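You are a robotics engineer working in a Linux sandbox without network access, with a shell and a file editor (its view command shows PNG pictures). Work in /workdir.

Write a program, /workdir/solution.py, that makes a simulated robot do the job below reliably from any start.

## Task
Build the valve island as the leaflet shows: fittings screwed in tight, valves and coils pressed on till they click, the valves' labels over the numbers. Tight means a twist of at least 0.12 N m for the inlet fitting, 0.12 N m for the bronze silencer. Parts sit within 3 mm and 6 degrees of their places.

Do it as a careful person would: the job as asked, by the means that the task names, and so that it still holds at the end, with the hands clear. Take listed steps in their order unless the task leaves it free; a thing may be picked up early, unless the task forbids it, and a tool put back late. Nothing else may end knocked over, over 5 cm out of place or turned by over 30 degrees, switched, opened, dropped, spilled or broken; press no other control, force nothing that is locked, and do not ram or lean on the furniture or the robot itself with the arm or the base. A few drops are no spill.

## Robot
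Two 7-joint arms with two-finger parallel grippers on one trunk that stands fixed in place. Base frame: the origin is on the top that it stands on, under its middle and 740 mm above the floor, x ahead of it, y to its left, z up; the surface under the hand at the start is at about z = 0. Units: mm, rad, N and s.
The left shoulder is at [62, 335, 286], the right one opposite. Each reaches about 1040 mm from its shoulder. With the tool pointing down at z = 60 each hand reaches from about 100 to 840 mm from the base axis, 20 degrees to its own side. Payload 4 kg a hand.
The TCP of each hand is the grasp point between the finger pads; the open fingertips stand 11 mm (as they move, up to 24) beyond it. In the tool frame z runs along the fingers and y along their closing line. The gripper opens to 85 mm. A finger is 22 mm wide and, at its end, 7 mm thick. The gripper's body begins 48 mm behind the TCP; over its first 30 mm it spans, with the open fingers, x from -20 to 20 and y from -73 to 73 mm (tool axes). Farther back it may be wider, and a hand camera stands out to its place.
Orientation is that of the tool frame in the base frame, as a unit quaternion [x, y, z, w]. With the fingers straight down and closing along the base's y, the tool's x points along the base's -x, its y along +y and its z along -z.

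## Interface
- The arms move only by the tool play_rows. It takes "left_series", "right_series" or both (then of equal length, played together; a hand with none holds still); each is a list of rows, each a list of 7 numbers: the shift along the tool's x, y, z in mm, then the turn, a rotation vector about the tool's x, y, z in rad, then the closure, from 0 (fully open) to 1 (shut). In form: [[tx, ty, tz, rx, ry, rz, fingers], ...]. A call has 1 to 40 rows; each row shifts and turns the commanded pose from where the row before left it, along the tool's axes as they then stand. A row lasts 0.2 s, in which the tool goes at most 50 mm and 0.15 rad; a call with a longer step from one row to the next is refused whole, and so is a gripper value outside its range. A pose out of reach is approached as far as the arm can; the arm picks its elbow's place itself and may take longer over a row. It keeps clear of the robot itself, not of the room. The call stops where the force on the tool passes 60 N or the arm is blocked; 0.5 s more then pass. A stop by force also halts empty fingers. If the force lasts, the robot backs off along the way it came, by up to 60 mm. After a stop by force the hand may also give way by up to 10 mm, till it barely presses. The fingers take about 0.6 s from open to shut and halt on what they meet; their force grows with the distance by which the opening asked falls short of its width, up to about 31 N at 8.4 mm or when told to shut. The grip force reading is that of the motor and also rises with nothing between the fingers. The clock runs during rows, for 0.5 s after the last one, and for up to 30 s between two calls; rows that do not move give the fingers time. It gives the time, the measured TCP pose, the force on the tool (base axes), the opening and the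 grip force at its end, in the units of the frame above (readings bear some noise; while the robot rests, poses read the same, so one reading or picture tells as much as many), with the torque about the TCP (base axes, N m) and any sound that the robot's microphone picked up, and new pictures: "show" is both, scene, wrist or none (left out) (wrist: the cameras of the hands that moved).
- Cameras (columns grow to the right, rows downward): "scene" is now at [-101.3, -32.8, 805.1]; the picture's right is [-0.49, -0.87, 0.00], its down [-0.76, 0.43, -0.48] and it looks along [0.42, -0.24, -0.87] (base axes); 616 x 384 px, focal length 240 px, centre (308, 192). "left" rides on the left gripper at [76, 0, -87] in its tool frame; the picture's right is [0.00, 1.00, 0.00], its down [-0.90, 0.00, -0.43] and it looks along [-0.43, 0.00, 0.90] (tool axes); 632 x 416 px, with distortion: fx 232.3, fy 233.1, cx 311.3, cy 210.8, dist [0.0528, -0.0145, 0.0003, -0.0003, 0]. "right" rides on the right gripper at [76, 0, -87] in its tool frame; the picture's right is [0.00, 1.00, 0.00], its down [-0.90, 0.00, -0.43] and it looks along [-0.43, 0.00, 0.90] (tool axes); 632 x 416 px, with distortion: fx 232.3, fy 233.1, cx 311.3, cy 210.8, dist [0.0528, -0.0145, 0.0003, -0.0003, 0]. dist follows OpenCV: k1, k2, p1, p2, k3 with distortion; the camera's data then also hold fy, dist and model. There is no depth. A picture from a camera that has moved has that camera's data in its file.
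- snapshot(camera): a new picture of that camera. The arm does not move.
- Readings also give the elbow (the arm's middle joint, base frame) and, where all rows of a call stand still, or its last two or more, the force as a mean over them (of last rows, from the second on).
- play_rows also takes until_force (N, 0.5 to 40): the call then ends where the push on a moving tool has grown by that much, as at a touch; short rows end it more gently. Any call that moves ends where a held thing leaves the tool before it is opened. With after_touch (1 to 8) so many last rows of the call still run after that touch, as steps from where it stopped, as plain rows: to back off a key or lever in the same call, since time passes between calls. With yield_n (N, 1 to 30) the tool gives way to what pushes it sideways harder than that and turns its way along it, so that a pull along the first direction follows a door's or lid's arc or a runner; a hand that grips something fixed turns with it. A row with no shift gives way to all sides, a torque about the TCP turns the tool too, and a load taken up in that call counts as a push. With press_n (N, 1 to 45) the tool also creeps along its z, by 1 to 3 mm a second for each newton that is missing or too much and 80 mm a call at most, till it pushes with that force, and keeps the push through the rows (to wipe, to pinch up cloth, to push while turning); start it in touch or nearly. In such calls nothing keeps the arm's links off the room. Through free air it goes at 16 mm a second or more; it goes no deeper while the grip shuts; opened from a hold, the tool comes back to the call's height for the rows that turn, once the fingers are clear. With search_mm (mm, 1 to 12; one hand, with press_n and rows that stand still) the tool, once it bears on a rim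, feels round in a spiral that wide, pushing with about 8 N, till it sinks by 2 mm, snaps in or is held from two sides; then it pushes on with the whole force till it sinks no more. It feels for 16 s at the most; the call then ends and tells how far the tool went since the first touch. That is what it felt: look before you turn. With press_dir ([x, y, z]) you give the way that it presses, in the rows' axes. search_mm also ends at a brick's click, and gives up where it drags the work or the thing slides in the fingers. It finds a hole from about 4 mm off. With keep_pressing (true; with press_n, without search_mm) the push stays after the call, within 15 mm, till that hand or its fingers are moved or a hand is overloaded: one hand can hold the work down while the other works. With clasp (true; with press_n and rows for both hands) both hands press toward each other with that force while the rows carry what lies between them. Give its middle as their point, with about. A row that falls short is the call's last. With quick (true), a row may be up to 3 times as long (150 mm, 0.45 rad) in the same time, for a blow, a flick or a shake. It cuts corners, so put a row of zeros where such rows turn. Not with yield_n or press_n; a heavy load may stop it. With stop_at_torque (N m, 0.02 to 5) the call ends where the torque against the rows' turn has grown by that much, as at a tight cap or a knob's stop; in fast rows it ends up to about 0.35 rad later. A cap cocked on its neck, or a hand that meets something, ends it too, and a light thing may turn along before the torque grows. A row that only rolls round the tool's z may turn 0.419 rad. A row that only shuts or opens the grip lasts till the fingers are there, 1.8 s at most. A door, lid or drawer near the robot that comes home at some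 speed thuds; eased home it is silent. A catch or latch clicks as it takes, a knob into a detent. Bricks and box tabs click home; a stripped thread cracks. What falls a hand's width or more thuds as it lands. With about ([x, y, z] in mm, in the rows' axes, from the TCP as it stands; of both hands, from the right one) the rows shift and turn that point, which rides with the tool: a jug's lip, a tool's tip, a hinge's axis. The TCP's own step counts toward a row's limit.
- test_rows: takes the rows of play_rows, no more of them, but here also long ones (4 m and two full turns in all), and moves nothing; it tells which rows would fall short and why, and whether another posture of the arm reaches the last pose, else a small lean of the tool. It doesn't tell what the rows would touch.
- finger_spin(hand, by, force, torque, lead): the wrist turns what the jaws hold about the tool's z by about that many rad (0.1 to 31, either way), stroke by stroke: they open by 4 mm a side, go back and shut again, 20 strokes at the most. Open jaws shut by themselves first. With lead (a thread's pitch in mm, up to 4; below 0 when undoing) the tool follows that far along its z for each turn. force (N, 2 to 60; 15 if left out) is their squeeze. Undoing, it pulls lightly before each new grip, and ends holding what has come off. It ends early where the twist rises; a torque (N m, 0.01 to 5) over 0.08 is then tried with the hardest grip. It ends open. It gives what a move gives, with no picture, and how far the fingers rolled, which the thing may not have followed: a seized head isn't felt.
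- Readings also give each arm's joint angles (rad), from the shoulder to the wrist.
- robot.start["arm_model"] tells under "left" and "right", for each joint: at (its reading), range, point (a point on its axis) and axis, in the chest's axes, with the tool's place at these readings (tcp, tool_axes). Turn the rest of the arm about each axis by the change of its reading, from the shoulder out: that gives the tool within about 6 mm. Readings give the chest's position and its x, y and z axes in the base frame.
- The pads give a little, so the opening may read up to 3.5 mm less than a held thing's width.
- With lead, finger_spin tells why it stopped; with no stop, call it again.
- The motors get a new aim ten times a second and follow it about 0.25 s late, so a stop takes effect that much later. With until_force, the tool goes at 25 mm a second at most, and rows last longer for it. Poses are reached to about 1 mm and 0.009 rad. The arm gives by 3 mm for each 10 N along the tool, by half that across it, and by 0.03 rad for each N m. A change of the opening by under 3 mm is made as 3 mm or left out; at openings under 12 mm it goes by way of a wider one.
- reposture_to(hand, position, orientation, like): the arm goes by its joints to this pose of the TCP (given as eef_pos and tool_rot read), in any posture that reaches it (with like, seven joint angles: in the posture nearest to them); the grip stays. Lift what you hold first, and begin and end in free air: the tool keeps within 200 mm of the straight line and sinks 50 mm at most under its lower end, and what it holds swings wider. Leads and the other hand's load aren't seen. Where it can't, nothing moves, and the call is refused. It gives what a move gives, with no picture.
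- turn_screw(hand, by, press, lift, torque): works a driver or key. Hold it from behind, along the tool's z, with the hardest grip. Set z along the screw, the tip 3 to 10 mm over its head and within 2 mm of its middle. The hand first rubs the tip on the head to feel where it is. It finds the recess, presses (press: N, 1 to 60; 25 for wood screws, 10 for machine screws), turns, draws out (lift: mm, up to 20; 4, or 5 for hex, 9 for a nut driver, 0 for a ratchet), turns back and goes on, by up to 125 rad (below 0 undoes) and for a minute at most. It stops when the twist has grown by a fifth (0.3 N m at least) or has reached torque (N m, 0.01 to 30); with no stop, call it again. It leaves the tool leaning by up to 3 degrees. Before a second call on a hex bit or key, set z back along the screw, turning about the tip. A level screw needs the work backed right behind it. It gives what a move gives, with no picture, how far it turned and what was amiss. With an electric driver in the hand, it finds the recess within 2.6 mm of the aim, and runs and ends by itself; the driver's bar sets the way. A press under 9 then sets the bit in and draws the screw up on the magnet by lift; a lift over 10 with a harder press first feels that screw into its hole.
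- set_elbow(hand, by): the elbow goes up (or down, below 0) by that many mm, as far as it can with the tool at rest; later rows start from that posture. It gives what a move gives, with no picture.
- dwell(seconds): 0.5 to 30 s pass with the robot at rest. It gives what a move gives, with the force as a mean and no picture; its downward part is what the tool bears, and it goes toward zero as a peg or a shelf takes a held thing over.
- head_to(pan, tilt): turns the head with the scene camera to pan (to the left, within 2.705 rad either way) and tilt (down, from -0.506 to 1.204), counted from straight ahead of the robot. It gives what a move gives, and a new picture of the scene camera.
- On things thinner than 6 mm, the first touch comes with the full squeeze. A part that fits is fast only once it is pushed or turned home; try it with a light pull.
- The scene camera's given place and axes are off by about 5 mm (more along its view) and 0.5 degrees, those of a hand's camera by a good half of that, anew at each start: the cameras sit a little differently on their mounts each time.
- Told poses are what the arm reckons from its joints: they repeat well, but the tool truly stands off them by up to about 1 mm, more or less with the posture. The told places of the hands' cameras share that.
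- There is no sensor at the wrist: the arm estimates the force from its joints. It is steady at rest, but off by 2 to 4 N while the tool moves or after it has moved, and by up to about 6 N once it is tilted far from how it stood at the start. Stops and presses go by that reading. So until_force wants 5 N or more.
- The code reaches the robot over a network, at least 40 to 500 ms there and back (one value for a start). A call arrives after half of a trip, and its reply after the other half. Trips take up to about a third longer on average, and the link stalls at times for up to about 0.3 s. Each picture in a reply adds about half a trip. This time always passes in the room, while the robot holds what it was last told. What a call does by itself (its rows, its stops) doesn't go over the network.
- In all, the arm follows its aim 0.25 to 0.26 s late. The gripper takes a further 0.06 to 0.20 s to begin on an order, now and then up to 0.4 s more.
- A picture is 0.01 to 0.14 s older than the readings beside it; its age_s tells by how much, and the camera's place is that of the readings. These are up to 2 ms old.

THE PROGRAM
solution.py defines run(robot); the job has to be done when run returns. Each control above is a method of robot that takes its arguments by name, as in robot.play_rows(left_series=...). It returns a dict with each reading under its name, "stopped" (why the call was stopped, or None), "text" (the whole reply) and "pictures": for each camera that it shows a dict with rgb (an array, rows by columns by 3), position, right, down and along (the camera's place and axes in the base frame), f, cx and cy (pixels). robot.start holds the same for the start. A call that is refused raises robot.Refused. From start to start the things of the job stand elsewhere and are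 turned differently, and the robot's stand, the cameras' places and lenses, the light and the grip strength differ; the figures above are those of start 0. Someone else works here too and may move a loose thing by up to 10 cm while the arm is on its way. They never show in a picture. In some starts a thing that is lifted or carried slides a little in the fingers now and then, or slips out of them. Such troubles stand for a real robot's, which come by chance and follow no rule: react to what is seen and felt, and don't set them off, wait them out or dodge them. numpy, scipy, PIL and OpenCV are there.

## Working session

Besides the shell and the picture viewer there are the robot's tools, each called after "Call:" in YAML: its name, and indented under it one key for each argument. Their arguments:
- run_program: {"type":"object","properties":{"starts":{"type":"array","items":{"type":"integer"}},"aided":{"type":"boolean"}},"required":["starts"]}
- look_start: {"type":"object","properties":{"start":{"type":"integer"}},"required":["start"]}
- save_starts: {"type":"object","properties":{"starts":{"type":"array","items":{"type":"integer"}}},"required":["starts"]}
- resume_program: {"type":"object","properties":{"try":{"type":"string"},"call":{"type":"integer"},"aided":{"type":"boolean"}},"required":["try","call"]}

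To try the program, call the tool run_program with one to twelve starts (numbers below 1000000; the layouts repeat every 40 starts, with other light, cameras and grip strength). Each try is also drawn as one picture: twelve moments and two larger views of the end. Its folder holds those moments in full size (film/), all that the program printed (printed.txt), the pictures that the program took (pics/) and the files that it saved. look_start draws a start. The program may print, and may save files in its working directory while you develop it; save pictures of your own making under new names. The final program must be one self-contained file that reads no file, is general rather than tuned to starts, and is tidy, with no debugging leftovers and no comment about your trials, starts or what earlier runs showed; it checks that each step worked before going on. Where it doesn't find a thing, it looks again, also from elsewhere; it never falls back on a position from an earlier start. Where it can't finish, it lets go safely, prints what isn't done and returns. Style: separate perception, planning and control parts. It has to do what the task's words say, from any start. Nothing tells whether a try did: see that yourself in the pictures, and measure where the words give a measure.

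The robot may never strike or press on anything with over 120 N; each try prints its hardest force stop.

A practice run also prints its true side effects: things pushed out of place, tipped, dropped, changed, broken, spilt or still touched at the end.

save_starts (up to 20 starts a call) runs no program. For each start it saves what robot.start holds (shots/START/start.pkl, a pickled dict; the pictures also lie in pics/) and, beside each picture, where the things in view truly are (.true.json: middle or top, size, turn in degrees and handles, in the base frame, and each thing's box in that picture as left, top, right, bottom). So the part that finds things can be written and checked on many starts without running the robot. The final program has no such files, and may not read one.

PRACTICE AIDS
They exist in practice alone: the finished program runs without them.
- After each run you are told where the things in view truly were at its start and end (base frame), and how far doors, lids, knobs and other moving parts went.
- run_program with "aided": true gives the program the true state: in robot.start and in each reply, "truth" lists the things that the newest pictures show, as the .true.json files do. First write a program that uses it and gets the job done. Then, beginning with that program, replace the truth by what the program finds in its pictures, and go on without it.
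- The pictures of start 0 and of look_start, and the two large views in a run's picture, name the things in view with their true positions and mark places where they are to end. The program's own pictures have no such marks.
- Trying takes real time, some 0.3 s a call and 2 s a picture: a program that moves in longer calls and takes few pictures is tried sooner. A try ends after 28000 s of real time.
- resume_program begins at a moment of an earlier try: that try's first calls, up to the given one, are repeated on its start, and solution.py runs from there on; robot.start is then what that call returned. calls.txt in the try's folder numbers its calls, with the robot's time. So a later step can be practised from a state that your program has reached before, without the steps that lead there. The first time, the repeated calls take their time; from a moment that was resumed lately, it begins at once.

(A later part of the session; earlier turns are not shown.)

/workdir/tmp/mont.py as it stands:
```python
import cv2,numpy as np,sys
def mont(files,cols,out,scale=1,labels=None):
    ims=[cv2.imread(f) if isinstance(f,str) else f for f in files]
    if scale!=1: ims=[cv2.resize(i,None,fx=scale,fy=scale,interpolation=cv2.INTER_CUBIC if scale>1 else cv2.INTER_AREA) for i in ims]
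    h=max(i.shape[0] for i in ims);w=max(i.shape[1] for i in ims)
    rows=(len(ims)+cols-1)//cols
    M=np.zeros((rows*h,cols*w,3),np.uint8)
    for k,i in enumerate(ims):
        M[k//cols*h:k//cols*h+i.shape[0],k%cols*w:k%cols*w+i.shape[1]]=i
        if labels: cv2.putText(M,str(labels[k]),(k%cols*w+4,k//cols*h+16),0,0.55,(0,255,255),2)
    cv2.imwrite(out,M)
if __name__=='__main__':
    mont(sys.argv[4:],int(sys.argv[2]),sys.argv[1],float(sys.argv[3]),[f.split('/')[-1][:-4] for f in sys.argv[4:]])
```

```bash
cd /workdir; cat dev/p7_job.py dev/z_debug.py; cat tmp/lib.py
```

```text
# ======================================================================================
# The job
# ======================================================================================

PRESS_FORCE = {"valve": 32, "coil": 25}
ENTRY = {"valve": PIN_HEIGHT, "coil": STEM_TOP - VALVE_TOP, "fitting": THREAD}
TORQUE, PITCH = 0.22, 1.5


class Job:
    """Looks, plans and moves in turn until every seat has its part."""

    def __init__(self, robot):
        self.rig = Rig(robot)
        self.cameras = {hand: HandCamera() for hand in HANDS}
        body = [(MAST, np.eye(4))] + [(COLUMN, shift(*arm.foot)) for arm in self.rig.arms.values()]
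        self.bench, self.busy = Bench(body), None
        for hand in HANDS:
            self.cameras[hand].learn(robot.start["pictures"][hand], self.rig.width(hand))

    # --- Getting about ----------------------------------------------------------------

    def planner(self):
        return Planner(self.rig.arms, self.bench, {hand: self.rig.joints(hand) for hand in HANDS}, self.busy)

    def park(self, hand):
        trip = self.planner().parking(hand)
        if not trip:
            raise Setback(f"no way to park the {hand} arm")
        self.rig.travel(trip)

    def travel(self, trip, opening=None):
        if not trip:
            raise Setback("no way found")
        if self.busy not in (None, trip.hand):
            self.park(self.busy)
        self.busy = trip.hand
        self.rig.travel(trip)
        if opening:
            self.rig.grip(trip.hand, opening)

    # --- Looking ----------------------------------------------------------------------

    def arm_outlines(self):
        return [link for hand, arm in self.rig.arms.items() for link in arm.outline(self.rig.joints(hand))]

    def scene_view(self, picture):
        view = View(picture, told_camera(picture), self.arm_outlines())
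        self.bench.carve(view)
        return view

    def hand_view(self, hand):
        """A new picture from a hand, and that hand's pose as it was taken."""
        picture, camera = self.rig.picture(hand), self.cameras[hand]
        camera.learn(picture, self.rig.width(hand))
        tool = told_camera(picture) @ inverse(HAND_CAMERA)
        tool[:3, 3] = self.rig.tool(hand)[:3, 3]
        blockers = [(hand_outline(round(self.rig.width(hand))), tool)] + self.bench.robot_body
        view = View(picture, tool @ camera.place, blockers + self.bench.things(), camera.mat)
        camera.mat = view.mat
        return view, tool

    def look(self, target, distance, **wishes):
        trip = self.planner().look(target, distance, **wishes)
        self.travel(trip, FULL_OPENING)
        return self.hand_view(trip.hand)[0]

    def find_manifold(self):
        """Clears the head's view, finds the manifold roughly from there and exactly from a hand."""
        self.scene_view(self.rig.robot.start["pictures"]["scene"])
        for hand in HANDS:
            self.park(hand)
        self.busy = "right"
        pan, tilt = self.rig.state["head pan, tilt"]
        for pan in (pan, 0.0, 0.6, -0.6):
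            view = self.scene_view(self.rig.call("head_to", pan=pan, tilt=tilt)["pictures"]["scene"])
            rough, score = find_block(view, MANIFOLD, (300, 0), 550)
            seen_from = []
            while score > 0.4 and len(seen_from) < 3:
                self.bench.manifold = rough
                view = self.look(carry(rough, DECK * Z), 250, shun=seen_from)
                seen_from.append(unit(view.eye - carry(rough, DECK * Z)))
                self.bench.manifold, support = fit_block(view, MANIFOLD, find_block(view, MANIFOLD, rough[:3, 3], 30)[0])
                if support > 0.45:
                    self.bench.absorb(view)
                    return
        raise Setback("the manifold was not found")

    def search(self):
        """Looks over the bench, from high up and then from nearer, until no part is missing."""
        bench = self.bench
        for distance, wanted in ((300, 1.65), (200, 1.1)):
            for _ in range(24):
                unseen = np.float32(bench.searched_area() & (bench.sharpness > wanted))
                if not (bench.missing() or bench.rack is None and distance > 200) or unseen.sum() < 12:
                    break
                nearness = np.exp(-np.linalg.norm(CELLS - bench.manifold[:3, 3], axis=-1) / 250)
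                worth = cv2.GaussianBlur(unseen, (0, 0), 0.025 * distance) * unseen * nearness
                target = CELLS[np.unravel_index(worth.argmax(), MAP_SIZE)]
                try:
                    bench.absorb(self.look(target + 10 * Z, distance))
                except Setback as setback:
                    print("Could not look:", setback)
                around = np.linalg.norm(CELLS - target, axis=-1) < 50
                bench.sharpness[around] = np.minimum(bench.sharpness[around], wanted)

    def read_label(self, part):
        """Looks at one end of a valve, or failing that at the other."""
        planner = self.planner()
        trips = [planner.look(carry(part.pose, (41 * end, 0, 17)), 170, facing=end * part.pose[:3, 0])
                 for end in (-1, 1)]
        trip = min(filter(None, trips), default=None,
                   key=lambda trip: planner.effort(trip.hand, trip.route.postures[-1]))
        part.setbacks["label"] += 1
        self.travel(trip, FULL_OPENING)
        self.bench.absorb(self.hand_view(trip.hand)[0])

    # --- Handling ---------------------------------------------------------------------

    def take(self, part, transfer):
        """Picks a part up after a last look; returns the grasp as it came out."""
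        hand, grasp, rig = transfer.hand, transfer.grasp, self.rig
        planned = grasp_frame(part.kind, part.pose) @ grasp.tool
        self.travel(self.planner().trip(hand, planned @ shift(z=-HOVER), transfer.pick_postures[1],
                                        hand_points(round(max(rig.width(hand), grasp.opening)), 25)), grasp.opening)
        if part not in self.bench.absorb(self.hand_view(hand)[0]):
            if part in self.bench.parts:
                self.bench.forget(part)
            raise Setback(f"the {part.kind.name} is not where it was")
        frame = grasp_frame(part.kind, part.pose)
        tool = frame @ grasp.tool
        if (distance(tool, planned) > 15 or angle_between(tool, planned) > 0.3
                or not self.planner().admits(part, hand, grasp, frame, transfer.pick_postures)):
            raise Setback(f"the {part.kind.name} wants another grasp")
        part.scale = np.inf
        rig.glide(hand, tool @ shift(z=-32))
        rig.glide(hand, tool, 5, until_force=9)
        rig.grip(hand, 0)
        if abs(rig.width(hand) - grasp.width) > 3.5:
            raise Setback(f"the fingers did not shut on the {part.kind.name}")
        part.hand = hand
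        rig.glide(hand, raised(tool, HOVER), 20)
        return grasp

    def deliver(self, part, grasp, seat):
        """Carries the held part to its next place and puts it there."""
        hand, rig, kind = part.hand, self.rig, part.kind
        for _ in range(4):
            planner = self.planner()
            transfer = planner.delivery(part, grasp, planner.stages(part, seat))
            if not transfer:
                break
            self.travel(planner.trip(hand, raised(transfer.place @ grasp.tool, HOVER), transfer.put_postures[2],
                                     load_points(kind, grasp), part))
            if abs(rig.width(hand) - grasp.width) > 3.5:
                raise Setback(f"the {kind.name} slipped out")
            part.pose = rig.tool(hand) @ inverse(grasp.tool)
            view, tool = self.hand_view(hand)
            part.pose = locate_in_hand(view, kind, tool, inverse(grasp.tool)).pose
            turned = part.read_label(view)
            grasp = grasp._replace(tool=inverse(part.pose) @ tool)
            self.bench.absorb(view)
            place = self.exact_place(view, transfer)
            if not turned and self.is_clear(part, grasp, place, transfer):
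                return self.put(part, grasp, place, seat if transfer.stage.name == "seat" else None)
        raise Setback(f"no place found for the {kind.name}")

    def exact_place(self, view, transfer):
        bench = self.bench
        if transfer.stage.name == "seat":
            return locate_seat(view, bench, MANIFOLD) @ inverse(bench.manifold) @ transfer.place
        if in_rack(transfer.place):
            return locate_seat(view, bench, RACK) @ inverse(bench.rack) @ transfer.place
        return transfer.place

    def is_clear(self, part, grasp, place, transfer):
        planner, seated = self.planner(), transfer.stage.name == "seat"
        points = carry(place, part_points(part.kind))
        crowded = any((other.kind.shape.depth(carry(inverse(other.pose), points)) < 3).any()
                      for other in self.bench.loose())
        askew = seated and part.kind.family == "fitting" and -(place @ grasp.tool)[2, 2] < np.cos(5 * DEG)
        return not (crowded or askew) and planner.admits(part, part.hand, grasp, place, transfer.put_postures, seated)

    def put(self, part, grasp, place, seat):
        """Lowers the held part to a place, fastens it if that is its seat, lets go and looks."""
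        hand, rig, kind = part.hand, self.rig, part.kind
        tool = place @ grasp.tool
        entry = ENTRY[kind.family] if seat or in_rack(place) else 0.0
        rig.glide(hand, raised(tool, HOVER - 12))
        rig.glide(hand, raised(tool, entry + 14), 15)
        rig.sounds.clear()
        if seat and kind.family == "fitting":
            fast = self.screw_in(hand, tool)
        elif seat:
            fast = self.press_on(hand, tool, kind)
        else:
            fast = False
            rig.slide(hand, raised(tool, -0.8), 3, until_force=6)
            if entry and rig.tool(hand)[2, 3] > tool[2, 3] + 3:
                rig.press(hand, 9, 4)
        self.let_go(part, grasp, place)
        view = self.hand_view(hand)[0]
        seen = Sighting(view, kind, place)
        if fast and seen.paint > 0.4:
            part.seat, part.pose = seat, self.bench.manifold @ seat.place
            print(f"The {seat.name} is fitted.")
        if part not in self.bench.absorb(view) and not part.seat:
            raise Setback(f"the {kind.name} does not sit as it was put")

    def press_on(self, hand, tool, kind):
        """Presses the held part home; returns whether it clicked."""
        rig = self.rig
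        rig.slide(hand, raised(tool, ENTRY[kind.family] + 2), 5, until_force=7)
        rig.press(hand, PRESS_FORCE[kind.family], 4)
        if not rig.sounds and rig.tool(hand)[2, 3] < tool[2, 3] + ENTRY[kind.family] - 2:
            rig.press(hand, 42, 2)
        if not rig.sounds:
            rig.glide(hand, raised(rig.aims[hand], 45), 15)
            raise Setback(f"the {kind.name} did not click")
        return True

    def screw_in(self, hand, tool):
        """Sets the held fitting into its port and turns it; returns whether it is tight."""
        rig = self.rig
        rig.slide(hand, raised(tool, THREAD + 2), 5, until_force=7)
        rig.press(hand, 10, 4)
        for _ in range(4):
            reply = rig.spin(hand, 31, TORQUE, PITCH)
            if reply["stopped"]:
                return True
        return False

    def let_go(self, part, grasp, place):
        hand, rig = part.hand, self.rig
        rig.grip(hand, release_opening(grasp))
        part.hand, part.pose, part.scale = None, place, np.inf
        rig.glide(hand, rig.aims[hand] @ shift(z=-HOVER), 22)

    # --- The steps --------------------------------------------------------------------

    def advance(self, seat):
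        """Brings one part a step nearer to the seat."""
        if self.bench.missing():
            self.search()
        planner, busy = self.planner(), self.rig.tool(self.busy)
        parts = sorted(self.bench.loose(seat.kind), key=lambda part: (
            rest_of(part.pose) != "upright", part.setbacks.total(), distance(part.pose, busy)))
        for part in parts:
            if part.label < 0.9 and part.setbacks["label"] < 2:
                return self.read_label(part)
            transfer = planner.transfer(part, part.pose, planner.stages(part, seat))
            if transfer:
                part.setbacks[transfer.hand, id(transfer.grasp)] += 1
                return self.deliver(part, self.take(part, transfer), seat)
        raise Setback(f"no {seat.kind.name} can be brought to its seat")

    def recover(self):
        """After a setback: empties the hand and raises it."""
        rig, hand = self.rig, self.busy
        for part in [part for part in self.bench.parts if part.hand]:
            part.hand, part.pose = None, rig.tool(hand)
            self.bench.forget(part)
        rig.grip(hand, max(rig.width(hand) + 12, 30) if rig.closures[hand] == 1 else rig.width(hand))
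        rig.slide(hand, raised(rig.aims[hand], 60), 20)

    def build(self):
        self.find_manifold()
        for step in STEPS:
            setbacks = 0
            for _ in range(12 * len(step)):
                seats = self.bench.open_seats(step)
                if not seats or setbacks > 8:
                    break
                try:
                    self.advance(seats[0])
                except Setback as setback:
                    print("Setback:", setback)
                    setbacks += 1
                    self.recover()
            if self.bench.open_seats(step):
                return


def in_rack(place):
    return rest_of(place) == "upright" and 1 < place[2, 3] < RACK_TOP


def run(robot):
    job = Job(robot)
    try:
        job.build()
        job.park(job.busy)
    except Setback as setback:
        print("Gave up:", setback)
    undone = [seat.name for step in STEPS for seat in job.bench.open_seats(step)]
    print("Not done: " + ", ".join(undone) if undone else "The valve island is built.")


# ---- development only ----
import pickle, time, functools
np.set_printoptions(precision=1,suppress=True,linewidth=200)
_LOG=open('log.txt','w',buffering=1); _N=[0]; _JOB=[None]; _print=print
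def log(*a): _print(*a,file=_LOG)
def print(*a): _print(*a); log('>>',*a)
def _pp(T): return '%s z%s x%.0f'%(T[:3,3],np.round(T[:3,2],2).tolist(),bearing(T[:3,0])/DEG)
_call=Rig.call
def call(self,control,**k):
    r=_call(self,control,**k); _N[0]+=1
    h=k.get('hand') or k.get('camera') or ('left' if 'left_series' in k else 'right')
    ex={a:b for a,b in r.items() if not a.startswith(('right joints','left joints','left_','right_','chest','head','time','text','stopped','pictures','truth','hardest','stops so'))}
    opt={a:b for a,b in k.items() if a in('until_force','press_n','search_mm','by','torque')}
    if control!='snapshot' and h in HANDS: log(' ',_N[0],'%.0f'%r['time'],control[:4],h[0],np.array(r[h+'_eef_pos']),'w',r[h+'_width'],'F',r[h+'_contact_force'],*([opt] if opt else []),*([r['stopped'][:130]] if r['stopped'] else []),*([ex] if ex else []))
    return r
Rig.call=call
_hv=Job.hand_view
def hand_view(self,hand):
    v,tool=_hv(self,hand); st=self.rig.state; pic=dict(st['pictures'][hand]); pic['rgb']=cv2.imencode('.png',np.ascontiguousarray(pic['rgb'][...,:3]))[1]
    b=self.bench
    pickle.dump(dict(pic=pic,hand=hand,tool=tool,camera=v.camera,mat=v.known_mat,width=self.rig.width(hand),joints={h:self.rig.joints(h) for h in HANDS},truth=st.get('truth'),manifold=b.manifold,rack=b.rack,ceiling=b.ceiling.astype(np.uint16),bare=b.bare,sharp=b.sharpness.astype(np.float16),
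        parts=[(p.kind.name,p.pose,p.seat and p.seat.name,p.hand,p.label,p.scale) for p in b.parts]),open('v%04d.pkl'%_N[0],'wb'))
    log(' ',_N[0],'view',hand[0],v.eye,'cpu %.0f'%time.process_time())
    return v,tool
Job.hand_view=hand_view
def _wrap(cls,name,before=None,after=None):
    f=getattr(cls,name)
    def g(*a,**k):
        if before: before(*a,**k)
        r=f(*a,**k)
        if after: after(r,*a,**k)
        return r
    setattr(cls,name,g)
_wrap(Job,'take',lambda j,p,t: log('TAKE',p.kind.name,_pp(p.pose),t.hand,'tool',_pp(grasp_frame(p.kind,p.pose)@t.grasp.tool),'->',t.stage.name,t.place[:3,3],'label',p.label,'cpu %.0f'%time.process_time()))
_wrap(Job,'put',lambda j,p,g,pl,s: log('PUT',p.kind.name,_pp(pl),'tool',_pp(pl@g.tool),s and s.name))
_wrap(Bench,'discover',after=lambda r,b,v,d: (r or d) and log('    found',[(p.kind.name,rest_of(p.pose)[0],p.middle[:2].round().tolist()) for p in r],'doubted',[(p.kind.name,p.middle[:2].round().tolist()) for p in d]))
_wrap(Bench,'forget',lambda b,p: log('    forget',p.kind.name,p.middle))
_wrap(Job,'exact_place',after=lambda r,j,v,t: log('    place off',r[:3,3]-t.place[:3,3]))
_lih=locate_in_hand
def locate_in_hand(view,kind,tool,held):
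    s=_lih(view,kind,tool,held); D=inverse(tool)@s.pose@inverse(held)
    log('    in hand',carry(D,(0,0,12))-(0,0,12),rotation_between(np.eye(4),D)/DEG,'paint %.2f edge %.2f share %.2f'%(s.paint,s.edge,s.share)); return s
_wrap(Job,'__init__',after=lambda r,j,robot: _JOB.__setitem__(0,j))
_run=run
def run(robot):
    try: _run(robot)
    finally: log('END cpu %.0f'%time.process_time())
import glob,os
for _f in sorted(glob.glob('/workdir/dev/p[0-9]*.py')):
    exec(compile(open(_f).read(),_f,'exec'))
import pickle
from mont import mont
def L(f): return pickle.load(open(f,'rb'))
def gam(i,g=0.6): return (255*(np.clip(i,0,255)/255.)**g).astype(np.uint8)
def toolpose(last,h): return pose(Rotation.from_quat(last[h+'_tool_rot']).as_matrix(),last[h+'_eef_pos'])
def overlay(view,items,zoom=4,crop=None,pad=12,g=0.7):
    pts=[]
    for shape,T in items:
        i=shape.edges_seen(carry(inverse(T),view.eye)); P=carry(T,shape.edge[i]); P=P[view.shows(P,skip=shape)]; pts.append(view.project(P))
    allp=np.vstack(pts) if pts else np.zeros((0,2))
    if crop is None:
        if len(allp)==0: crop=(0,0,*view.size)
        else:
            a=np.maximum(allp.min(0)-pad,0).astype(int); b=np.minimum(allp.max(0)+pad,view.size).astype(int); crop=(*a,*b)
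    im=gam(view.rgb[crop[1]:crop[3],crop[0]:crop[2],::-1],g)
    if zoom>20: zoom=zoom/max(im.shape[:2])
    im=cv2.resize(im,None,fx=zoom,fy=zoom,interpolation=cv2.INTER_CUBIC)
    for p in allp:
        q=np.round((p-crop[:2]+0.5)*zoom-0.5).astype(int)
        if 0<=q[0]<im.shape[1] and 0<=q[1]<im.shape[0]: im[q[1]:q[1]+1+(zoom>3),q[0]:q[0]+1+(zoom>3)]=(255,0,255)
    return im
np.set_printoptions(precision=2,suppress=True,linewidth=170)
def ortho(view,T,xs,ys,z,res):
    # picture: up = +x, right = -y of frame T
    a=np.arange(xs[1],xs[0],-res); b=np.arange(ys[1],ys[0],-res)
    A,B=np.meshgrid(a,b,indexing='ij'); P=carry(T,np.dstack([A,B,np.full(A.shape,z)]))
    m=view.project(P).astype(np.float32)
    return cv2.remap(view.rgb,m,None,cv2.INTER_LINEAR)[...,::-1].astype(np.uint8).copy()
def truth(s):
    import json
    th={}
    for c in ['scene','left','right']:
        for t in json.load(open(f'/workdir/shots/{s}/pics/000_{c}.true.json'))['things']: th[(t['name'],tuple(t['centre']))]=t
    return list(th.values())
```

Call:
run_program:
  starts: [3,2]

```text
start 3: the program ran to its end; ended at 632 s after 289 calls; force stops 0; side effects: none; picture: runs/016_start3/film.png
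truly, at the start (base frame, mm): red valve middle [170.0, 275.0, 10.0], turned -142.0 degrees; white valve middle [444.0, 177.0, 10.0], turned -142.0 degrees; blue valve middle [355.0, 438.0, 10.0], turned 133.0 degrees; yellow valve middle [260.0, 289.0, 10.0], turned 109.0 degrees; green valve middle [448.0, 311.0, 10.0], turned -140.0 degrees; orange valve middle [229.0, 396.0, 10.0], turned 103.0 degrees; solenoid coil middle [455.0, -41.0, 11.0], turned -129.0 degrees; solenoid coil middle [580.0, -183.0, 11.0], turned -111.0 degrees; solenoid coil middle [382.0, -112.0, 11.0], turned 68.0 degrees; solenoid coil middle [421.0, 47.0, 11.0], turned -172.0 degrees; solenoid coil middle [210.0, -249.0, 11.0], turned -119.0 degrees; solenoid coil middle [181.0, 43.0, 11.0], turned -74.0 degrees; solenoid coil middle [355.0, 192.0, 11.0], turned -132.0 degrees; solenoid coil middle [116.0, 13.0, 11.0], turned 64.0 degrees; solenoid coil middle [337.0, -1.0, 11.0], turned -99.0 degrees; inlet fitting middle [192.0, -159.0, 12.0], turned 143.0 degrees
truly, at the end (base frame, mm): red valve middle [170.0, 275.0, 10.0], turned -142.0 degrees; white valve middle [444.0, 177.0, 10.0], turned -142.0 degrees; blue valve middle [355.0, 438.0, 10.0], turned 133.0 degrees; yellow valve middle [260.0, 289.0, 10.0], turned 109.0 degrees; green valve middle [448.0, 311.0, 10.0], turned -140.0 degrees; orange valve middle [229.0, 396.0, 10.0], turned 103.0 degrees; solenoid coil middle [455.0, -41.0, 11.0], turned -129.0 degrees; solenoid coil middle [580.0, -183.0, 11.0], turned -111.0 degrees; solenoid coil middle [382.0, -112.0, 11.0], turned 68.0 degrees; solenoid coil middle [421.0, 47.0, 11.0], turned -172.0 degrees; solenoid coil middle [210.0, -249.0, 11.0], turned -119.0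 degrees; solenoid coil middle [181.0, 43.0, 11.0], turned -74.0 degrees; solenoid coil middle [355.0, 192.0, 11.0], turned -132.0 degrees; solenoid coil middle [115.0, 20.0, 11.0], turned 45.0 degrees; solenoid coil middle [337.0, -1.0, 11.0], turned -99.0 degrees; inlet fitting middle [430.0, -217.0, 23.0], turned -139.0 degrees
Setback: the inlet fitting is not where it was
Setback: reposture_to was refused: it found no way there; nothing moved
Setback: the inlet fitting is not where it was
Could not look: no way to park the left arm
Setback: no inlet fitting can be brought to its seat
Gave up: play_rows was refused: -0.0011764705882353343 is not a number from 0 to 1
Not done: inlet fitting, silencer 1, silencer 2, red valve at station 1, white valve at station 2, blue valve at station 3, yellow valve at station 4, green valve at station 5, orange valve at station 6, rear coil at station 1, front coil at station 1, rear coil at station 2, rear coil at station 3, front coil at station 3, rear coil at station 4, rear coil at station 5, rear coil at station 6, front coil at station 6

start 2: the program ran to its end; ended at 1290 s after 415 calls; force stops 0; side effects: none; picture: runs/016_start2/film.png
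truly, at the start (base frame, mm): red valve middle [362.0, 125.0, 10.0], turned 76.0 degrees; white valve middle [259.0, 302.0, 10.0], turned 31.0 degrees; blue valve middle [116.0, 163.0, 10.0], turned -143.0 degrees; yellow valve middle [437.0, -82.0, 10.0], turned 128.0 degrees; green valve middle [113.0, 20.0, 10.0], turned -115.0 degrees; orange valve middle [444.0, 343.0, 10.0], turned 109.0 degrees; solenoid coil middle [334.0, 22.0, 11.0], turned 132.0 degrees; solenoid coil middle [355.0, -427.0, 11.0], turned 22.0 degrees; solenoid coil middle [125.0, -86.0, 11.0], turned -147.0 degrees; solenoid coil middle [437.0, 25.0, 11.0], turned -41.0 degrees; solenoid coil middle [171.0, -88.0, 11.0], turned -62.0 degrees; solenoid coil middle [526.0, -331.0, 11.0], turned -1.0 degrees; solenoid coil middle [192.0, -37.0, 11.0], turned 72.0 degrees; solenoid coil middle [260.0, -252.0, 11.0], turned -168.0 degrees; solenoid coil middle [368.0, -217.0, 11.0], turned -68.0 degrees; inlet fitting middle [214.0, -317.0, 12.0], turned -62.0 degrees
truly, at the end (base frame, mm): red valve middle [348.0, 121.0, 10.0], turned 46.0 degrees; white valve middle [259.0, 302.0, 10.0], turned 31.0 degrees; blue valve middle [116.0, 164.0, 10.0], turned -104.0 degrees; yellow valve middle [434.0, -82.0, 10.0], turned 124.0 degrees; green valve middle [113.0, 20.0, 10.0], turned -115.0 degrees; orange valve middle [444.0, 343.0, 10.0], turned 109.0 degrees; solenoid coil middle [334.0, 22.0, 11.0], turned 132.0 degrees; solenoid coil middle [355.0, -427.0, 11.0], turned 22.0 degrees; solenoid coil middle [125.0, -86.0, 11.0], turned -147.0 degrees; solenoid coil middle [418.0, 18.0, 11.0], turned -35.0 degrees; solenoid coil middle [171.0, -88.0, 11.0], turned -62.0 degrees;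 solenoid coil middle [526.0, -331.0, 11.0], turned -1.0 degrees; solenoid coil middle [192.0, -37.0, 11.0], turned 72.0 degrees; solenoid coil middle [260.0, -252.0, 11.0], turned -168.0 degrees; solenoid coil middle [368.0, -217.0, 11.0], turned -68.0 degrees; inlet fitting middle [265.0, 113.0, 40.0], turned -119.0 degrees
no way to park the left arm
Could not look: no way to park the left arm
Could not look: no way to park the left arm
Could not look: no way to park the left arm
Could not look: no way to park the left arm
Could not look: no way to park the left arm
Could not look: no way to park the left arm
Could not look: no way to park the left arm
Could not look: no way to park the left arm
Could not look: no way to park the left arm
Could not look: no way found
Could not look: no way to park the left arm
Could not look: no way to park the left arm
Could not look: no way to park the left arm
Could not look: no way to park the left arm
Could not look: no way to park the left arm
Could not look: no way to park the left arm
Could not look: no way found
Could not look: no way found
Could not look: no way to park the left arm
Could not look: no way to park the left arm
Could not look: no way to park the left arm
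Setback: no way found
Could not look: no way to park the left arm
Could not look: no way to park the left arm
Could not look: no way to park the left arm
Could not look: no way to park the left arm
Could not look: no way to park the left arm
Could not look: no way found
Could not look: no way to park the left arm
Could not look: no way to park the left arm
Could not look: no way to park the left arm
Could not look: no way to park the left arm
Could not look: no way to park the left arm
Could not look: no way to park the left arm
Could not look: no way to park the left arm
Could not look: no way found
Could not look: no way to park the left arm
Could not look: no way to park the left arm
Could not look: no way to park the left arm
Could not look: no way to park the left arm
Could not look: no way to park the left arm
Could not look: no way to park the left arm
Could not look: no way to park the left arm
Could not look: no way to park the left arm
Could not look: no way to park the left arm
Could not look: no way to park the left arm
Setback: no way to park the left arm
Could not look: no way found
Setback: reposture_to was refused: it found no way there; nothing moved
Not done: silencer 1, silencer 2, red valve at station 1, white valve at station 2, blue valve at station 3, yellow valve at station 4, green valve at station 5, orange valve at station 6, rear coil at station 1, front coil at station 1, rear coil at station 2, rear coil at station 3, front coil at station 3, rear coil at station 4, rear coil at station 5, rear coil at station 6, front coil at station 6
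```

```bash
cd /workdir; cut -c1-260 runs/016_start2/log.txt | head -120
```

```text
  1 4 repo l [371.7 514.3 353.7] w 85.2 F [1.0, -1.7, 0.6]
  2 8 repo l [  3.5 655.2 360.6] w 85.2 F [1.5, -0.3, -0.9]
  3 9 play r [ 404.3 -364.1  327.3] w 85.2 F [-0.2, -0.3, -0.6]
  4 14 repo r [   4.2 -655.3  359.7] w 85.2 F [-0.5, 1.0, 0.6]
  5 15 head r [   4.6 -655.1  359.9] w 85.2 F [-0.5, 0.9, 0.6]
  6 17 play r [   5.2 -655.2  399.9] w 85.2 F [-0.9, -0.4, -0.5]
  7 22 repo r [ 395.8 -468.7  289.4] w 85.2 F [-0.8, 1.2, 0.2]
  8 27 repo r [271.8 -36.5 183.2] w 85.2 F [-0.4, 0.1, 1.8]
  9 view r [271.1  39.8 271.3] cpu 2
    found [('coil', 'u', [334.0, 21.0]), ('coil', 'u', [192.0, -37.0]), ('coil', 'u', [437.0, 24.0]), ('coil', 'u', [124.0, -86.0]), ('coil', 'u', [170.0, -88.0]), ('coil', 'u', [259.0, -253.0]), ('coil', 'u', [367.0, -218.0]), ('green valve', 'l', [112.0, 21.
  10 34 repo r [252.4 199.9 211.2] w 85.2 F [-0.9, 0.2, 1.0]
  11 view r [214.1 265.7 299.3] cpu 5
    found [('red valve', 'l', [363.0, 124.0]), ('orange valve', 'l', [444.0, 341.0]), ('white valve', 'l', [272.0, 306.0])] doubted []
  12 40 repo r [ 309.6 -272.4  212. ] w 85.2 F [-1.2, 1.2, 1.1]
  13 view r [ 375.2 -234.   300.3] cpu 8
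    found [('coil', 'u', [354.0, -427.0]), ('inlet fitting', 'l', [212.0, -317.0]), ('silencer', 'l', [324.0, -347.0]), ('silencer', 'l', [435.0, -470.0])] doubted []
  14 46 repo r [ 102.  -130.8  198.3] w 85.2 F [-1.1, 0.2, 1.3]
  15 view r [152.4 -42.3 254.9] cpu 9
  16 51 repo r [461.5 225.2 200.6] w 85.2 F [0.2, 0.4, -0.2]
  17 view r [503.2 226.  309.4] cpu 10
  18 56 repo r [ 338.1 -101.   359.8] w 85.2 F [0.1, 1.0, -0.2]
  19 61 repo r [ 188.9 -462.2  197.6] w 85.2 F [-1.3, 2.1, -0.1]
  20 view r [ 277.2 -512.6  254.4] cpu 11
    found [('coil', 'l', [260.0, -228.0])] doubted []
  21 66 repo r [ 303.2 -225.6  193.4] w 85.2 F [-1.5, -0.3, -1.3]
  22 69 repo r [ 99.1  24.8 197.8] w 85.2 F [-1.0, -0.4, -0.9]
  23 view r [201.   25.3 254.3] cpu 13
  24 75 repo r [ 429.2 -163.3  201.3] w 85.2 F [-0.4, 1.5, 0.9]
  25 view r [ 465.7 -183.5  310.1] cpu 15
    found [('coil', 'u', [526.0, -332.0])] doubted []
  26 79 play r [ 429.1 -163.3  242. ] w 85.2 F [0.4, 0.0, 1.0]
  27 84 repo r [199.2 348.2 197.7] w 85.2 F [-1.9, 1.0, -0.3]
  28 view r [287.8 298.  254.3] cpu 17
  29 89 repo r [422.  -24.3 350.3] w 85.2 F [-0.3, 1.1, -0.6]
  30 91 repo r [ 259.8 -336.7  359.7] w 85.2 F [-0.4, -0.2, 0.4]
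  31 94 repo r [ 549.4 -477.6  211.8] w 85.2 F [-0.5, 1.0, 0.9]
  32 view r [ 615.7 -515.   300. ] cpu 19
    found [('coil', 'l', [443.0, -391.0])] doubted []
  33 99 repo r [ 406.8 -233.1  360.4] w 85.2 F [-0.4, 1.1, 0.0]
  34 102 repo r [ 269.5 -105.2  211.2] w 85.2 F [-0.7, 1.0, 0.9]
  35 view r [ 346.  -104.5  299. ] cpu 20
    forget coil [ 259.9 -228.1   10.7]
    found [('coil', 'i', [419.0, -241.0])] doubted []
  36 105 repo r [ 260.2 -185.6  211.5] w 85.2 F [-1.4, 0.3, 0.2]
  37 view r [ 336.7 -185.2  299.4] cpu 22
  38 109 repo r [ 104.9 -190.8  172.1] w 85.2 F [-1.4, 1.4, -0.6]
  39 view r [161.3 -93.  200.6] cpu 23
  40 116 repo r [ 317.  -400.1  260.8] w 85.2 F [-0.9, 1.2, -1.4]
  41 121 repo r [   4.1 -655.   400. ] w 85.2 F [-0.8, 0.8, -0.5]
  42 122 play r [   4.1 -655.2  360. ] w 85.2 F [-0.7, 1.6, 0.9]
  43 129 repo l [-105.4  324.9  171.8] w 85.2 F [-0.6, -1.8, -2.0]
  44 view l [-216.2  324.9  198.6] cpu 24
  45 134 repo l [  4.4 655.3 359.9] w 85.2 F [-0.3, -2.6, -1.4]
  46 137 repo r [ 308.3 -529.8  301.8] w 85.2 F [-0.8, 0.4, -0.8]
  47 139 play r [ 307.2 -529.2  211.2] w 85.2 F [-1.4, 1.1, 0.2]
  48 view r [ 346.2 -594.9  299.1] cpu 26
    found [] doubted [('coil', [443.0, -391.0])]
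  49 144 repo r [ 344.6 -232.4  182.7] w 85.2 F [-0.7, 1.3, -2.2]
  50 147 repo r [134.6 -24.9 172. ] w 85.2 F [-2.5, 0.9, -0.1]
  51 view r [247.6 -24.7 200.3] cpu 27
    found [('white valve', 'u', [-57.0, -46.0])] doubted []
  52 156 repo r [ 266.3 -296.8  164.6] w 85.2 F [-2.2, 1.8, -1.3]
  53 159 repo r [  95.2 -459.2  171.9] w 85.2 F [-1.6, 1.2, -1.9]
  54 view r [ 152.  -556.8  200.4] cpu 32
  55 166 repo r [ 219.5 -208.1  359.8] w 85.2 F [-0.4, -0.1, -0.6]
  56 171 repo r [504.7 344.8 212. ] w 85.2 F [-1.6, -0.3, -1.2]
  57 172 play r [504.7 344.8 171.6] w 85.2 F [-3.0, 0.0, -0.3]
  58 view r [505.6 232.  200.5] cpu 33
    found [('white valve', 'u', [537.0, 567.0])] doubted []
  59 178 repo r [230.3 -75.  252. ] w 85.2 F [0.6, 0.5, 0.1]
  60 179 play r [230.8 -75.2 212. ] w 85.2 F [-1.0, -0.2, 0.3]
  61 view r [307.3 -74.5 299.9] cpu 34
  62 183 repo r [ 299.3 -157.7  212.1] w 85.2 F [-0.1, 0.9, -0.2]
  63 view r [ 365.6 -195.   300.3] cpu 35
    found [] doubted [('coil', [419.0, -241.0])]
  64 186 play r [ 299.5 -157.7  252. ] w 85.2 F [-0.4, 1.6, -0.5]
  65 190 repo r [ 328.9 -497.5  304.6] w 85.2 F [0.2, 0.1, -0.5]
  66 194 repo r [   4.2 -655.4  360.1] w 85.2 F [0.0, 1.0, -0.2]
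  67 196 repo l [-242.7  398.8  223.1] w 85.2 F [0.5, 0.1, -0.5]
  68 199 repo l [-84.7 109.2 172.4] w 85.2 F [-1.4, -0.9, -1.3]
  69 view l [-140.3  205.2  199.4] cpu 36
    found [] doubted [('green valve', [112.0, 20.0])]
  70 203 repo l [-195.5  389.9  146.6] w 85.2 F [0.4, -1.7, 0.1]
  71 206 repo l [ 42.7 592.3 137.9] w 85.2 F [0.3, -1.0, -0.2]
  72 209 repo l [322.  424.2 160. ] w 85.2 F [-0.5, 0.9, -0.5]
  73 211 repo l [259.7  87.5 211.8] w 85.2 F [0.7, -0.4, -0.5]
  74 view l [194.7 124.9 297.8] cpu 37
    found [('coil', 'u', [119.0, -89.0]), ('coil', 'u', [166.0, -91.0]), ('coil', 'l', [3.0, -80.0])] doubted [('coil', [192.0, -37.0]), ('coil', [125.0, -86.0]), ('coil', [171.0, -89.0]), ('green valve', [112.0, 20.0])]
  75 215 repo l [259.9 137.8 211.8] w 85.2 F [1.2, -2.5, -1.2]
  76 view l [194.8 175.2 297.7] cpu 38
    found [] doubted [('coil', [192.0, -37.0]), ('green valve', [112.0, 20.0])]
  77 219 repo l [261.9 436.2 188.2] w 85.2 F [0.7, -3.3, -1.4]
  78 222 repo l [ 39.5 556.7 201.6] w 85.2 F [2.6, -1.0, -1.5]
  79 view l [ 75.5 536.4 307.9] cpu 39
  80 232 repo l [188.8 244.6 172.3] w 85.2 F [-0.2, 0.7, 0.1]
  81 view l [284.9 189.3 199. ] cpu 40
  82 237 repo l [294.2 -86.5 115.7] w 85.2 F [0.4, -1.1, -0.6]
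  83 view l [ 332.7 -151.6  201.2] cpu 41
    found [] doubted [('coil', [437.0, 24.0]), ('yellow valve', [437.0, -82.0])]
  84 240 repo l [336.2  96.  115.9] w 85.2 F [0.0, -1.5, -1.5]
  85 view l [402.   58.4 201.2] cpu 42
    forget coil [190.4 -35.4  11. ]
    found [('coil', 'l', [153.0, 166.0])] doubted [('coil', [166.0, -92.0])]
  86 244 repo l [194.6 -53.2 115.7] w 85.2 F [1.1, -0.9, -0.9]
  87 view l [ 195.1 -128.6  201.3] cpu 43
    forget coil [  3.4 -79.7  10.7]
    found [('coil', 'u', [194.0, -38.0])] doubted [('coil', [336.0, 21.0]), ('coil', [437.0, 24.0]), ('coil', [120.0, -89.0]), ('coil', [166.0, -92.0])]
  88 249 repo l [128.3  17.2 116.4] w 85.2 F [0.6, -2.0, 0.6]
  89 view l [214.8 -33.1 171.2] cpu 44
    forget coil [119.9 -89.4  11. ]
    forget coil [152.8 165.5  10.7]
    found [('coil', 'u', [128.0, -88.0]), ('coil', 'l', [-60.0, -107.0]), ('blue valve', 'l', [119.0, 170.0])] doubted []
TAKE inlet fitting [ 205.4 -301.8   11.5] z[0.45, -0.89, 0.0] x27 right tool [ 220.9 -332.5   27.4] z[-0.32, 0.63, -0.71] x-63 -> upright [395. 225.   0.] label inf cpu 46
  90 257 repo l [399.8 394.8 233.7] w 85.2 F [0.7, -1.7, -1.1]
  91 261 repo l [  3.6 656.  359.9] w 85.2 F [2.2, -0.1, -0.8]
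  92 264 repo r [ 172.6 -494.9  360.2] w 85.2 F [-0.5, 1.2, -0.7]
  93 268 repo r [ 241.9 -373.3   73.4] w 85.2 F [-4.0, 0.0, -1.4]
  94 269 play r [ 241.9 -373.5   73.6] w 39.2 F [-4.0, 0.0, -1.4]
  95 view r [ 294.5 -477.1   82. ] cpu 46
    found [('blue valve', 'l', [-61.0, -398.0])] doubted [('silencer', [325.0, -347.0])]
```

View /workdir/runs/016_start2/film.png

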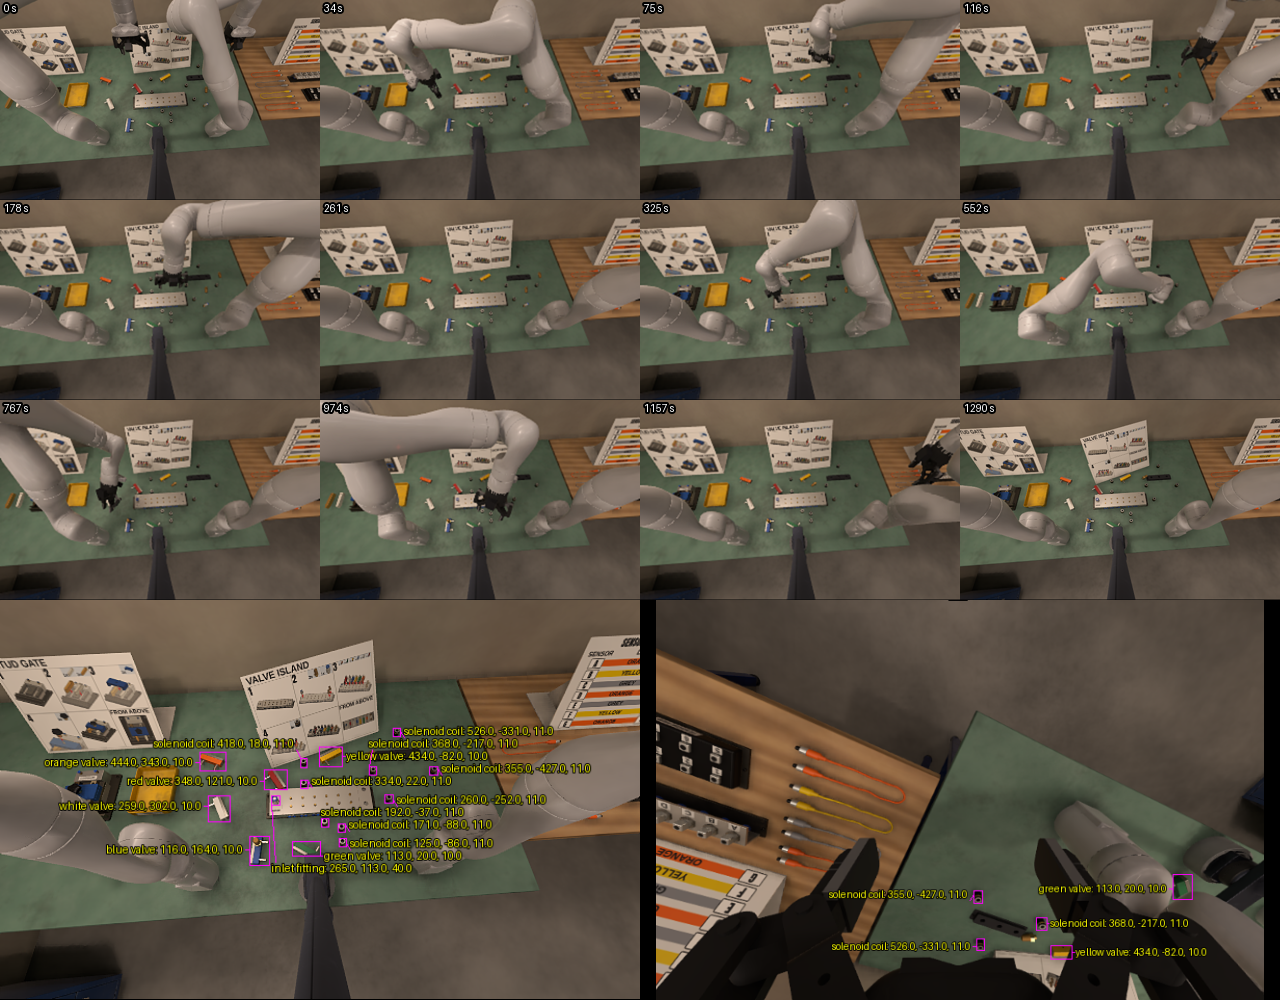

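```bash
cd /workdir; cut -c1-330 runs/016_start2/log.txt | sed -n 120,215p
```

```text
    found [('blue valve', 'l', [-61.0, -398.0])] doubted [('silencer', [325.0, -347.0])]
  96 272 play r [ 230.9 -350.    49.4] w 39.2 F [-3.5, 0.4, -1.8]
  97 274 play r [ 220.3 -330.6   27.4] w 39.2 F [-2.9, 1.2, -1.3] {'until_force': 9}
  98 276 play r [ 220.3 -330.6   27.4] w 22.8 F [-2.8, 1.1, -1.4]
  99 277 play r [ 220.5 -330.    93.1] w 22.8 F [-1.5, 0.7, -2.0]
  100 282 repo r [ 345.2 -163.8  180.1] w 22.8 F [-0.8, 0.3, -1.0]
  101 285 repo r [461.6 -60.9 148.8] w 22.8 F [0.8, -0.2, 1.1]
  102 289 repo r [381.3 217.1  99. ] w 22.8 F [-1.2, -0.4, -0.4]
  103 view r [373.9 213.5 215.2] cpu 48
    in hand [-2.4  0.3  3.3] [-0.1 -0.4  0.1] paint 0.58 edge 0.66 share 1.00
    place off [0. 0. 0.]
PUT inlet fitting [395. 225.   0.] z[0.0, 0.0, 1.0] x-150 tool [380.5 216.9  38.3] z[0.62, 0.36, -0.7] x30 None
  104 292 play r [380.3 217.2  91.1] w 22.8 F [-0.7, 0.6, 0.0]
  105 293 play r [380.2 217.2  52.2] w 22.8 F [0.0, 0.2, 0.2]
  106 295 play r [380.  216.8  37.2] w 22.8 F [-0.1, -0.1, 0.7] {'until_force': 6}
  107 296 play r [379.9 216.9  37.6] w 33.2 F [-0.1, -0.1, 0.9]
  108 298 play r [340.1 193.2  83.3] w 33.2 F [-0.9, -0.6, 0.2]
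  109 view r [332.  188.9 199.4] cpu 49
TAKE inlet fitting [394.3 225.3   0. ] z[0.0, 0.0, 1.0] x-118 right tool [394.3 225.3  34.7] z[0.0, 0.0, -1.0] x-90 -> seat [265.3 112.3  22. ] label inf cpu 50
  110 306 repo r [394.5 224.8  99.1] w 33.2 F [-0.4, -0.1, 1.2]
  111 307 play r [394.2 225.2 100.4] w 39.2 F [-0.7, -0.2, 1.0]
  112 view r [395.3 148.9 188.4] cpu 50
  113 310 play r [394.1 226.5  68.6] w 39.2 F [-1.5, 0.8, -0.1]
  114 313 play r [394.1 226.   35.1] w 39.2 F [-1.2, -0.5, 0.6] {'until_force': 9}
  115 315 play r [394.2 226.1  35.5] w 22.8 F [-1.6, -0.9, 2.7]
  116 316 play r [394.1 225.3  98.8] w 22.8 F [-0.8, 0.8, -1.2]
  117 319 repo r [265.4 112.6 121.7] w 22.8 F [-0.9, 1.5, 0.8]
  118 view r [303.6  46.9 209.9] cpu 51
    in hand [-0.5  0.1  2.3] [0.1 2.2 0.1] paint 0.52 edge 0.70 share 0.74
    found [('coil', 'l', [-46.0, 61.0])] doubted []
    place off [-0.1 -0.2  0. ]
PUT inlet fitting [265.2 112.1  22. ] z[0.0, 0.0, 1.0] x30 tool [265.8 111.3  59. ] z[-0.02, 0.03, -1.0] x-60 inlet fitting
  119 322 play r [266.1 111.4 112.1] w 22.8 F [-0.1, -0.5, -0.9]
  120 323 play r [265.4 110.9  80.9] w 22.8 F [-0.6, 0.6, -0.3]
  121 325 play r [265.5 110.9  68.7] w 22.8 F [-0.5, 0.1, 0.6] {'until_force': 7}
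  122 342 play r [266.  111.7  62.1] w 22.8 F [-9.9, 5.9, 9.7] {'press_n': 10, 'search_mm': 4} {'the right tool went since the first touch': [0.1, -0.3, -0.9]}
  123 403 fing r [265.6 111.8  60.8] w 34.4 F [-2.6, 1.2, -0.9] {'by': 31, 'torque': 0.22} {'fingers rolled': 13.963, 'strokes': 5}
  124 469 fing r [264.6 112.1  59.7] w 34.4 F [-1.2, 0.9, 0.0] {'by': 31, 'torque': 0.22} the twist at the wrist rose to the torque asked for {'fingers rolled': 10.996, 'strokes': 6}
  125 470 play r [264.6 112.1  59.7] w 34.4 F [-1.2, 0.9, 0.0]
  126 471 play r [265.9 109.4 125.3] w 34.4 F [-0.8, 0.0, -1.5]
  127 view r [343.1  97.4 211.7] cpu 52
>> The inlet fitting is fitted.
    found [('white valve', 'l', [266.0, 304.0])] doubted [('coil', [166.0, -92.0]), ('coil', [128.0, -88.0])]
TAKE silencer [ 345.9 -350.6   13.9] z[-0.98, 0.15, -0.12] x-84 right tool [ 336.8 -349.3   30.1] z[-0.46, 0.07, -0.88] x-8 -> lying [ 394.9 -152.2   13.9] label inf cpu 53
  128 476 repo r [ 344.1 -161.7  179.4] w 34.4 F [-1.1, 1.1, -1.0]
  129 478 repo r [ 367.5 -353.7   87. ] w 34.4 F [-2.6, 1.7, -1.6]
  130 480 play r [ 367.4 -353.6   87. ] w 39.6 F [-2.7, 1.8, -1.6]
  131 view r [ 474.9 -368.6  129.2] cpu 53
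    found [] doubted [('coil', [419.0, -241.0])]
  132 482 play r [ 350.7 -351.5   58.1] w 39.6 F [-2.1, 1.7, -1.9]
  133 484 play r [ 336.  -349.3   29.6] w 39.6 F [-2.2, -0.2, -1.1] {'until_force': 9}
  134 486 play r [ 336.3 -349.1   29.6] w 22.8 F [-1.8, -0.5, -1.5]
  135 487 play r [ 336.1 -348.7   95. ] w 22.8 F [-1.1, -0.6, -1.7]
  136 490 repo r [ 390.3 -143.9   94.8] w 22.8 F [-1.1, -0.5, -1.3]
  137 view r [ 445.2 -237.6  137. ] cpu 54
    in hand [-0.1 -0.1 -0.9] [-0.  -0.9 -0.1] paint 0.63 edge 0.50 share 0.95
    place off [0. 0. 0.]
PUT silencer [ 394.9 -152.2   13.9] z[-0.5, 0.86, -0.12] x120 tool [ 390.  -143.9   29.3] z[-0.23, 0.39, -0.89] x-60 None
  138 493 play r [ 390.1 -144.2   82.1] w 22.8 F [-2.7, 0.2, -0.7]
  139 495 play r [ 389.7 -143.4   42.7] w 22.8 F [-1.5, 0.5, -0.8]
  140 497 play r [ 390.2 -143.5   29.7] w 22.8 F [-2.2, 0.5, 2.3] {'until_force': 6}
  141 498 play r [ 390.1 -143.4   28.8] w 33.2 F [-2.2, 0.5, -0.6]
  142 500 play r [ 404.5 -170.    86.6] w 33.2 F [-1.9, 0.5, -1.6]
  143 view r [ 459.2 -263.3  130. ] cpu 55
    found [] doubted [('coil', [419.0, -241.0])]
TAKE silencer [ 457.2 -468.9   13.9] z[-0.99, -0.05, -0.12] x-67 right tool [ 448.  -469.4   30.1] z[-0.47, -0.02, -0.88] x3 -> lying [ 442.2 -475.1   13.9] label inf cpu 56
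  144 505 repo r [ 478.7 -467.7   87.4] w 33.2 F [-2.6, 1.6, -0.8]
  145 506 play r [ 478.6 -467.4   87.4] w 39.2 F [-2.5, 1.5, -0.7]
  146 view r [ 587.3 -461.1  128.9] cpu 56
    found [] doubted [('coil', [443.0, -391.0]), ('coil', [419.0, -241.0])]
  147 508 play r [ 463.  -468.1   58.2] w 39.2 F [-2.1, 0.8, -0.6]
  148 511 play r [ 448.1 -469.5   29.6] w 39.2 F [-2.2, 1.5, -1.2] {'until_force': 9}
  149 512 play r [ 448.4 -469.4   29.7] w 22.4 F [-1.9, 1.4, -0.9]
  150 514 play r [ 448.1 -469.1   94.8] w 22.4 F [-3.2, 0.7, -1.6]
  151 516 repo r [ 344.3 -309.7   94.8] w 22.4 F [-1.9, 0.7, -1.2]
  152 view r [ 438.6 -363.5  137. ] cpu 57
    in hand [ 0.7 -0.1 -1.4] [ 0.  -0.3 -0. ] paint 0.62 edge 0.47 share 0.95
    found [] doubted [('coil', [419.0, -241.0])]
    place off [0. 0. 0.]
PUT silencer [ 352.2 -314.9   13.9] z[-0.86, 0.5, -0.12] x150 tool [ 343.1 -309.8   29.2] z[-0.4, 0.23, -0.89] x-30 None
  153 519 play r [ 342.9 -310.    81.8] w 22.4 F [-1.8, 0.9, -1.9]
  154 520 play r [ 342.5 -309.9   43.1] w 22.4 F [-2.0, 1.5, -1.1]
  155 522 play r [ 343.2 -310.    29.9] w 22.4 F [-2.3, 1.0, 2.9] {'until_force': 6}
  156 524 play r [ 343.  -310.    29.9] w 33.2 F [-2.7, 1.2, -1.2]
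  157 525 play r [ 369.6 -325.7   86.2] w 33.2 F [-2.7, 0.7, -1.1]
  158 view r [ 463.9 -379.6  128.3] cpu 58
    found [] doubted [('coil', [419.0, -241.0])]
TAKE silencer [ 350.5 -314.7   13.9] z[-0.85, 0.52, -0.12] x88 left tool [ 323.5 -298.2   27.8] z[0.45, -0.28, -0.85] x149 -> upright [ 335. -305.    0.] label inf cpu 59
  159 530 repo r [ 294.9 -602.7  360.2] w 33.2 F [-0.4, 1.9, 0.1]
  160 533 repo r [   4.1 -655.1  359.9] w 33.2 F [0.1, 0.0, 0.5]
  161 537 repo l [364.8 490.5 360. ] w 85.2 F [0.4, 1.1, -0.9]
  162 541 repo l [319.1  80.  359.4] w 85.2 F [0.6, 0.1, -0.2]
  163 545 repo l [ 293.9 -280.7   82.5] w 85.2 F [0.6, -0.8, -1.0]
  164 547 play l [ 294.1 -280.6   82.9] w 38.8 F [0.8, -1.1, -0.8]
  165 view l [ 200.5 -224.3  115.8] cpu 59
    found [('white valve', 'u', [533.0, -203.0])] doubted [('coil', [258.0, -253.0]), ('coil', [367.0, -218.0]), ('silencer', [383.0, -133.0]), ('coil', [443.0, -391.0]), ('coil', [419.0, -241.0])]
```

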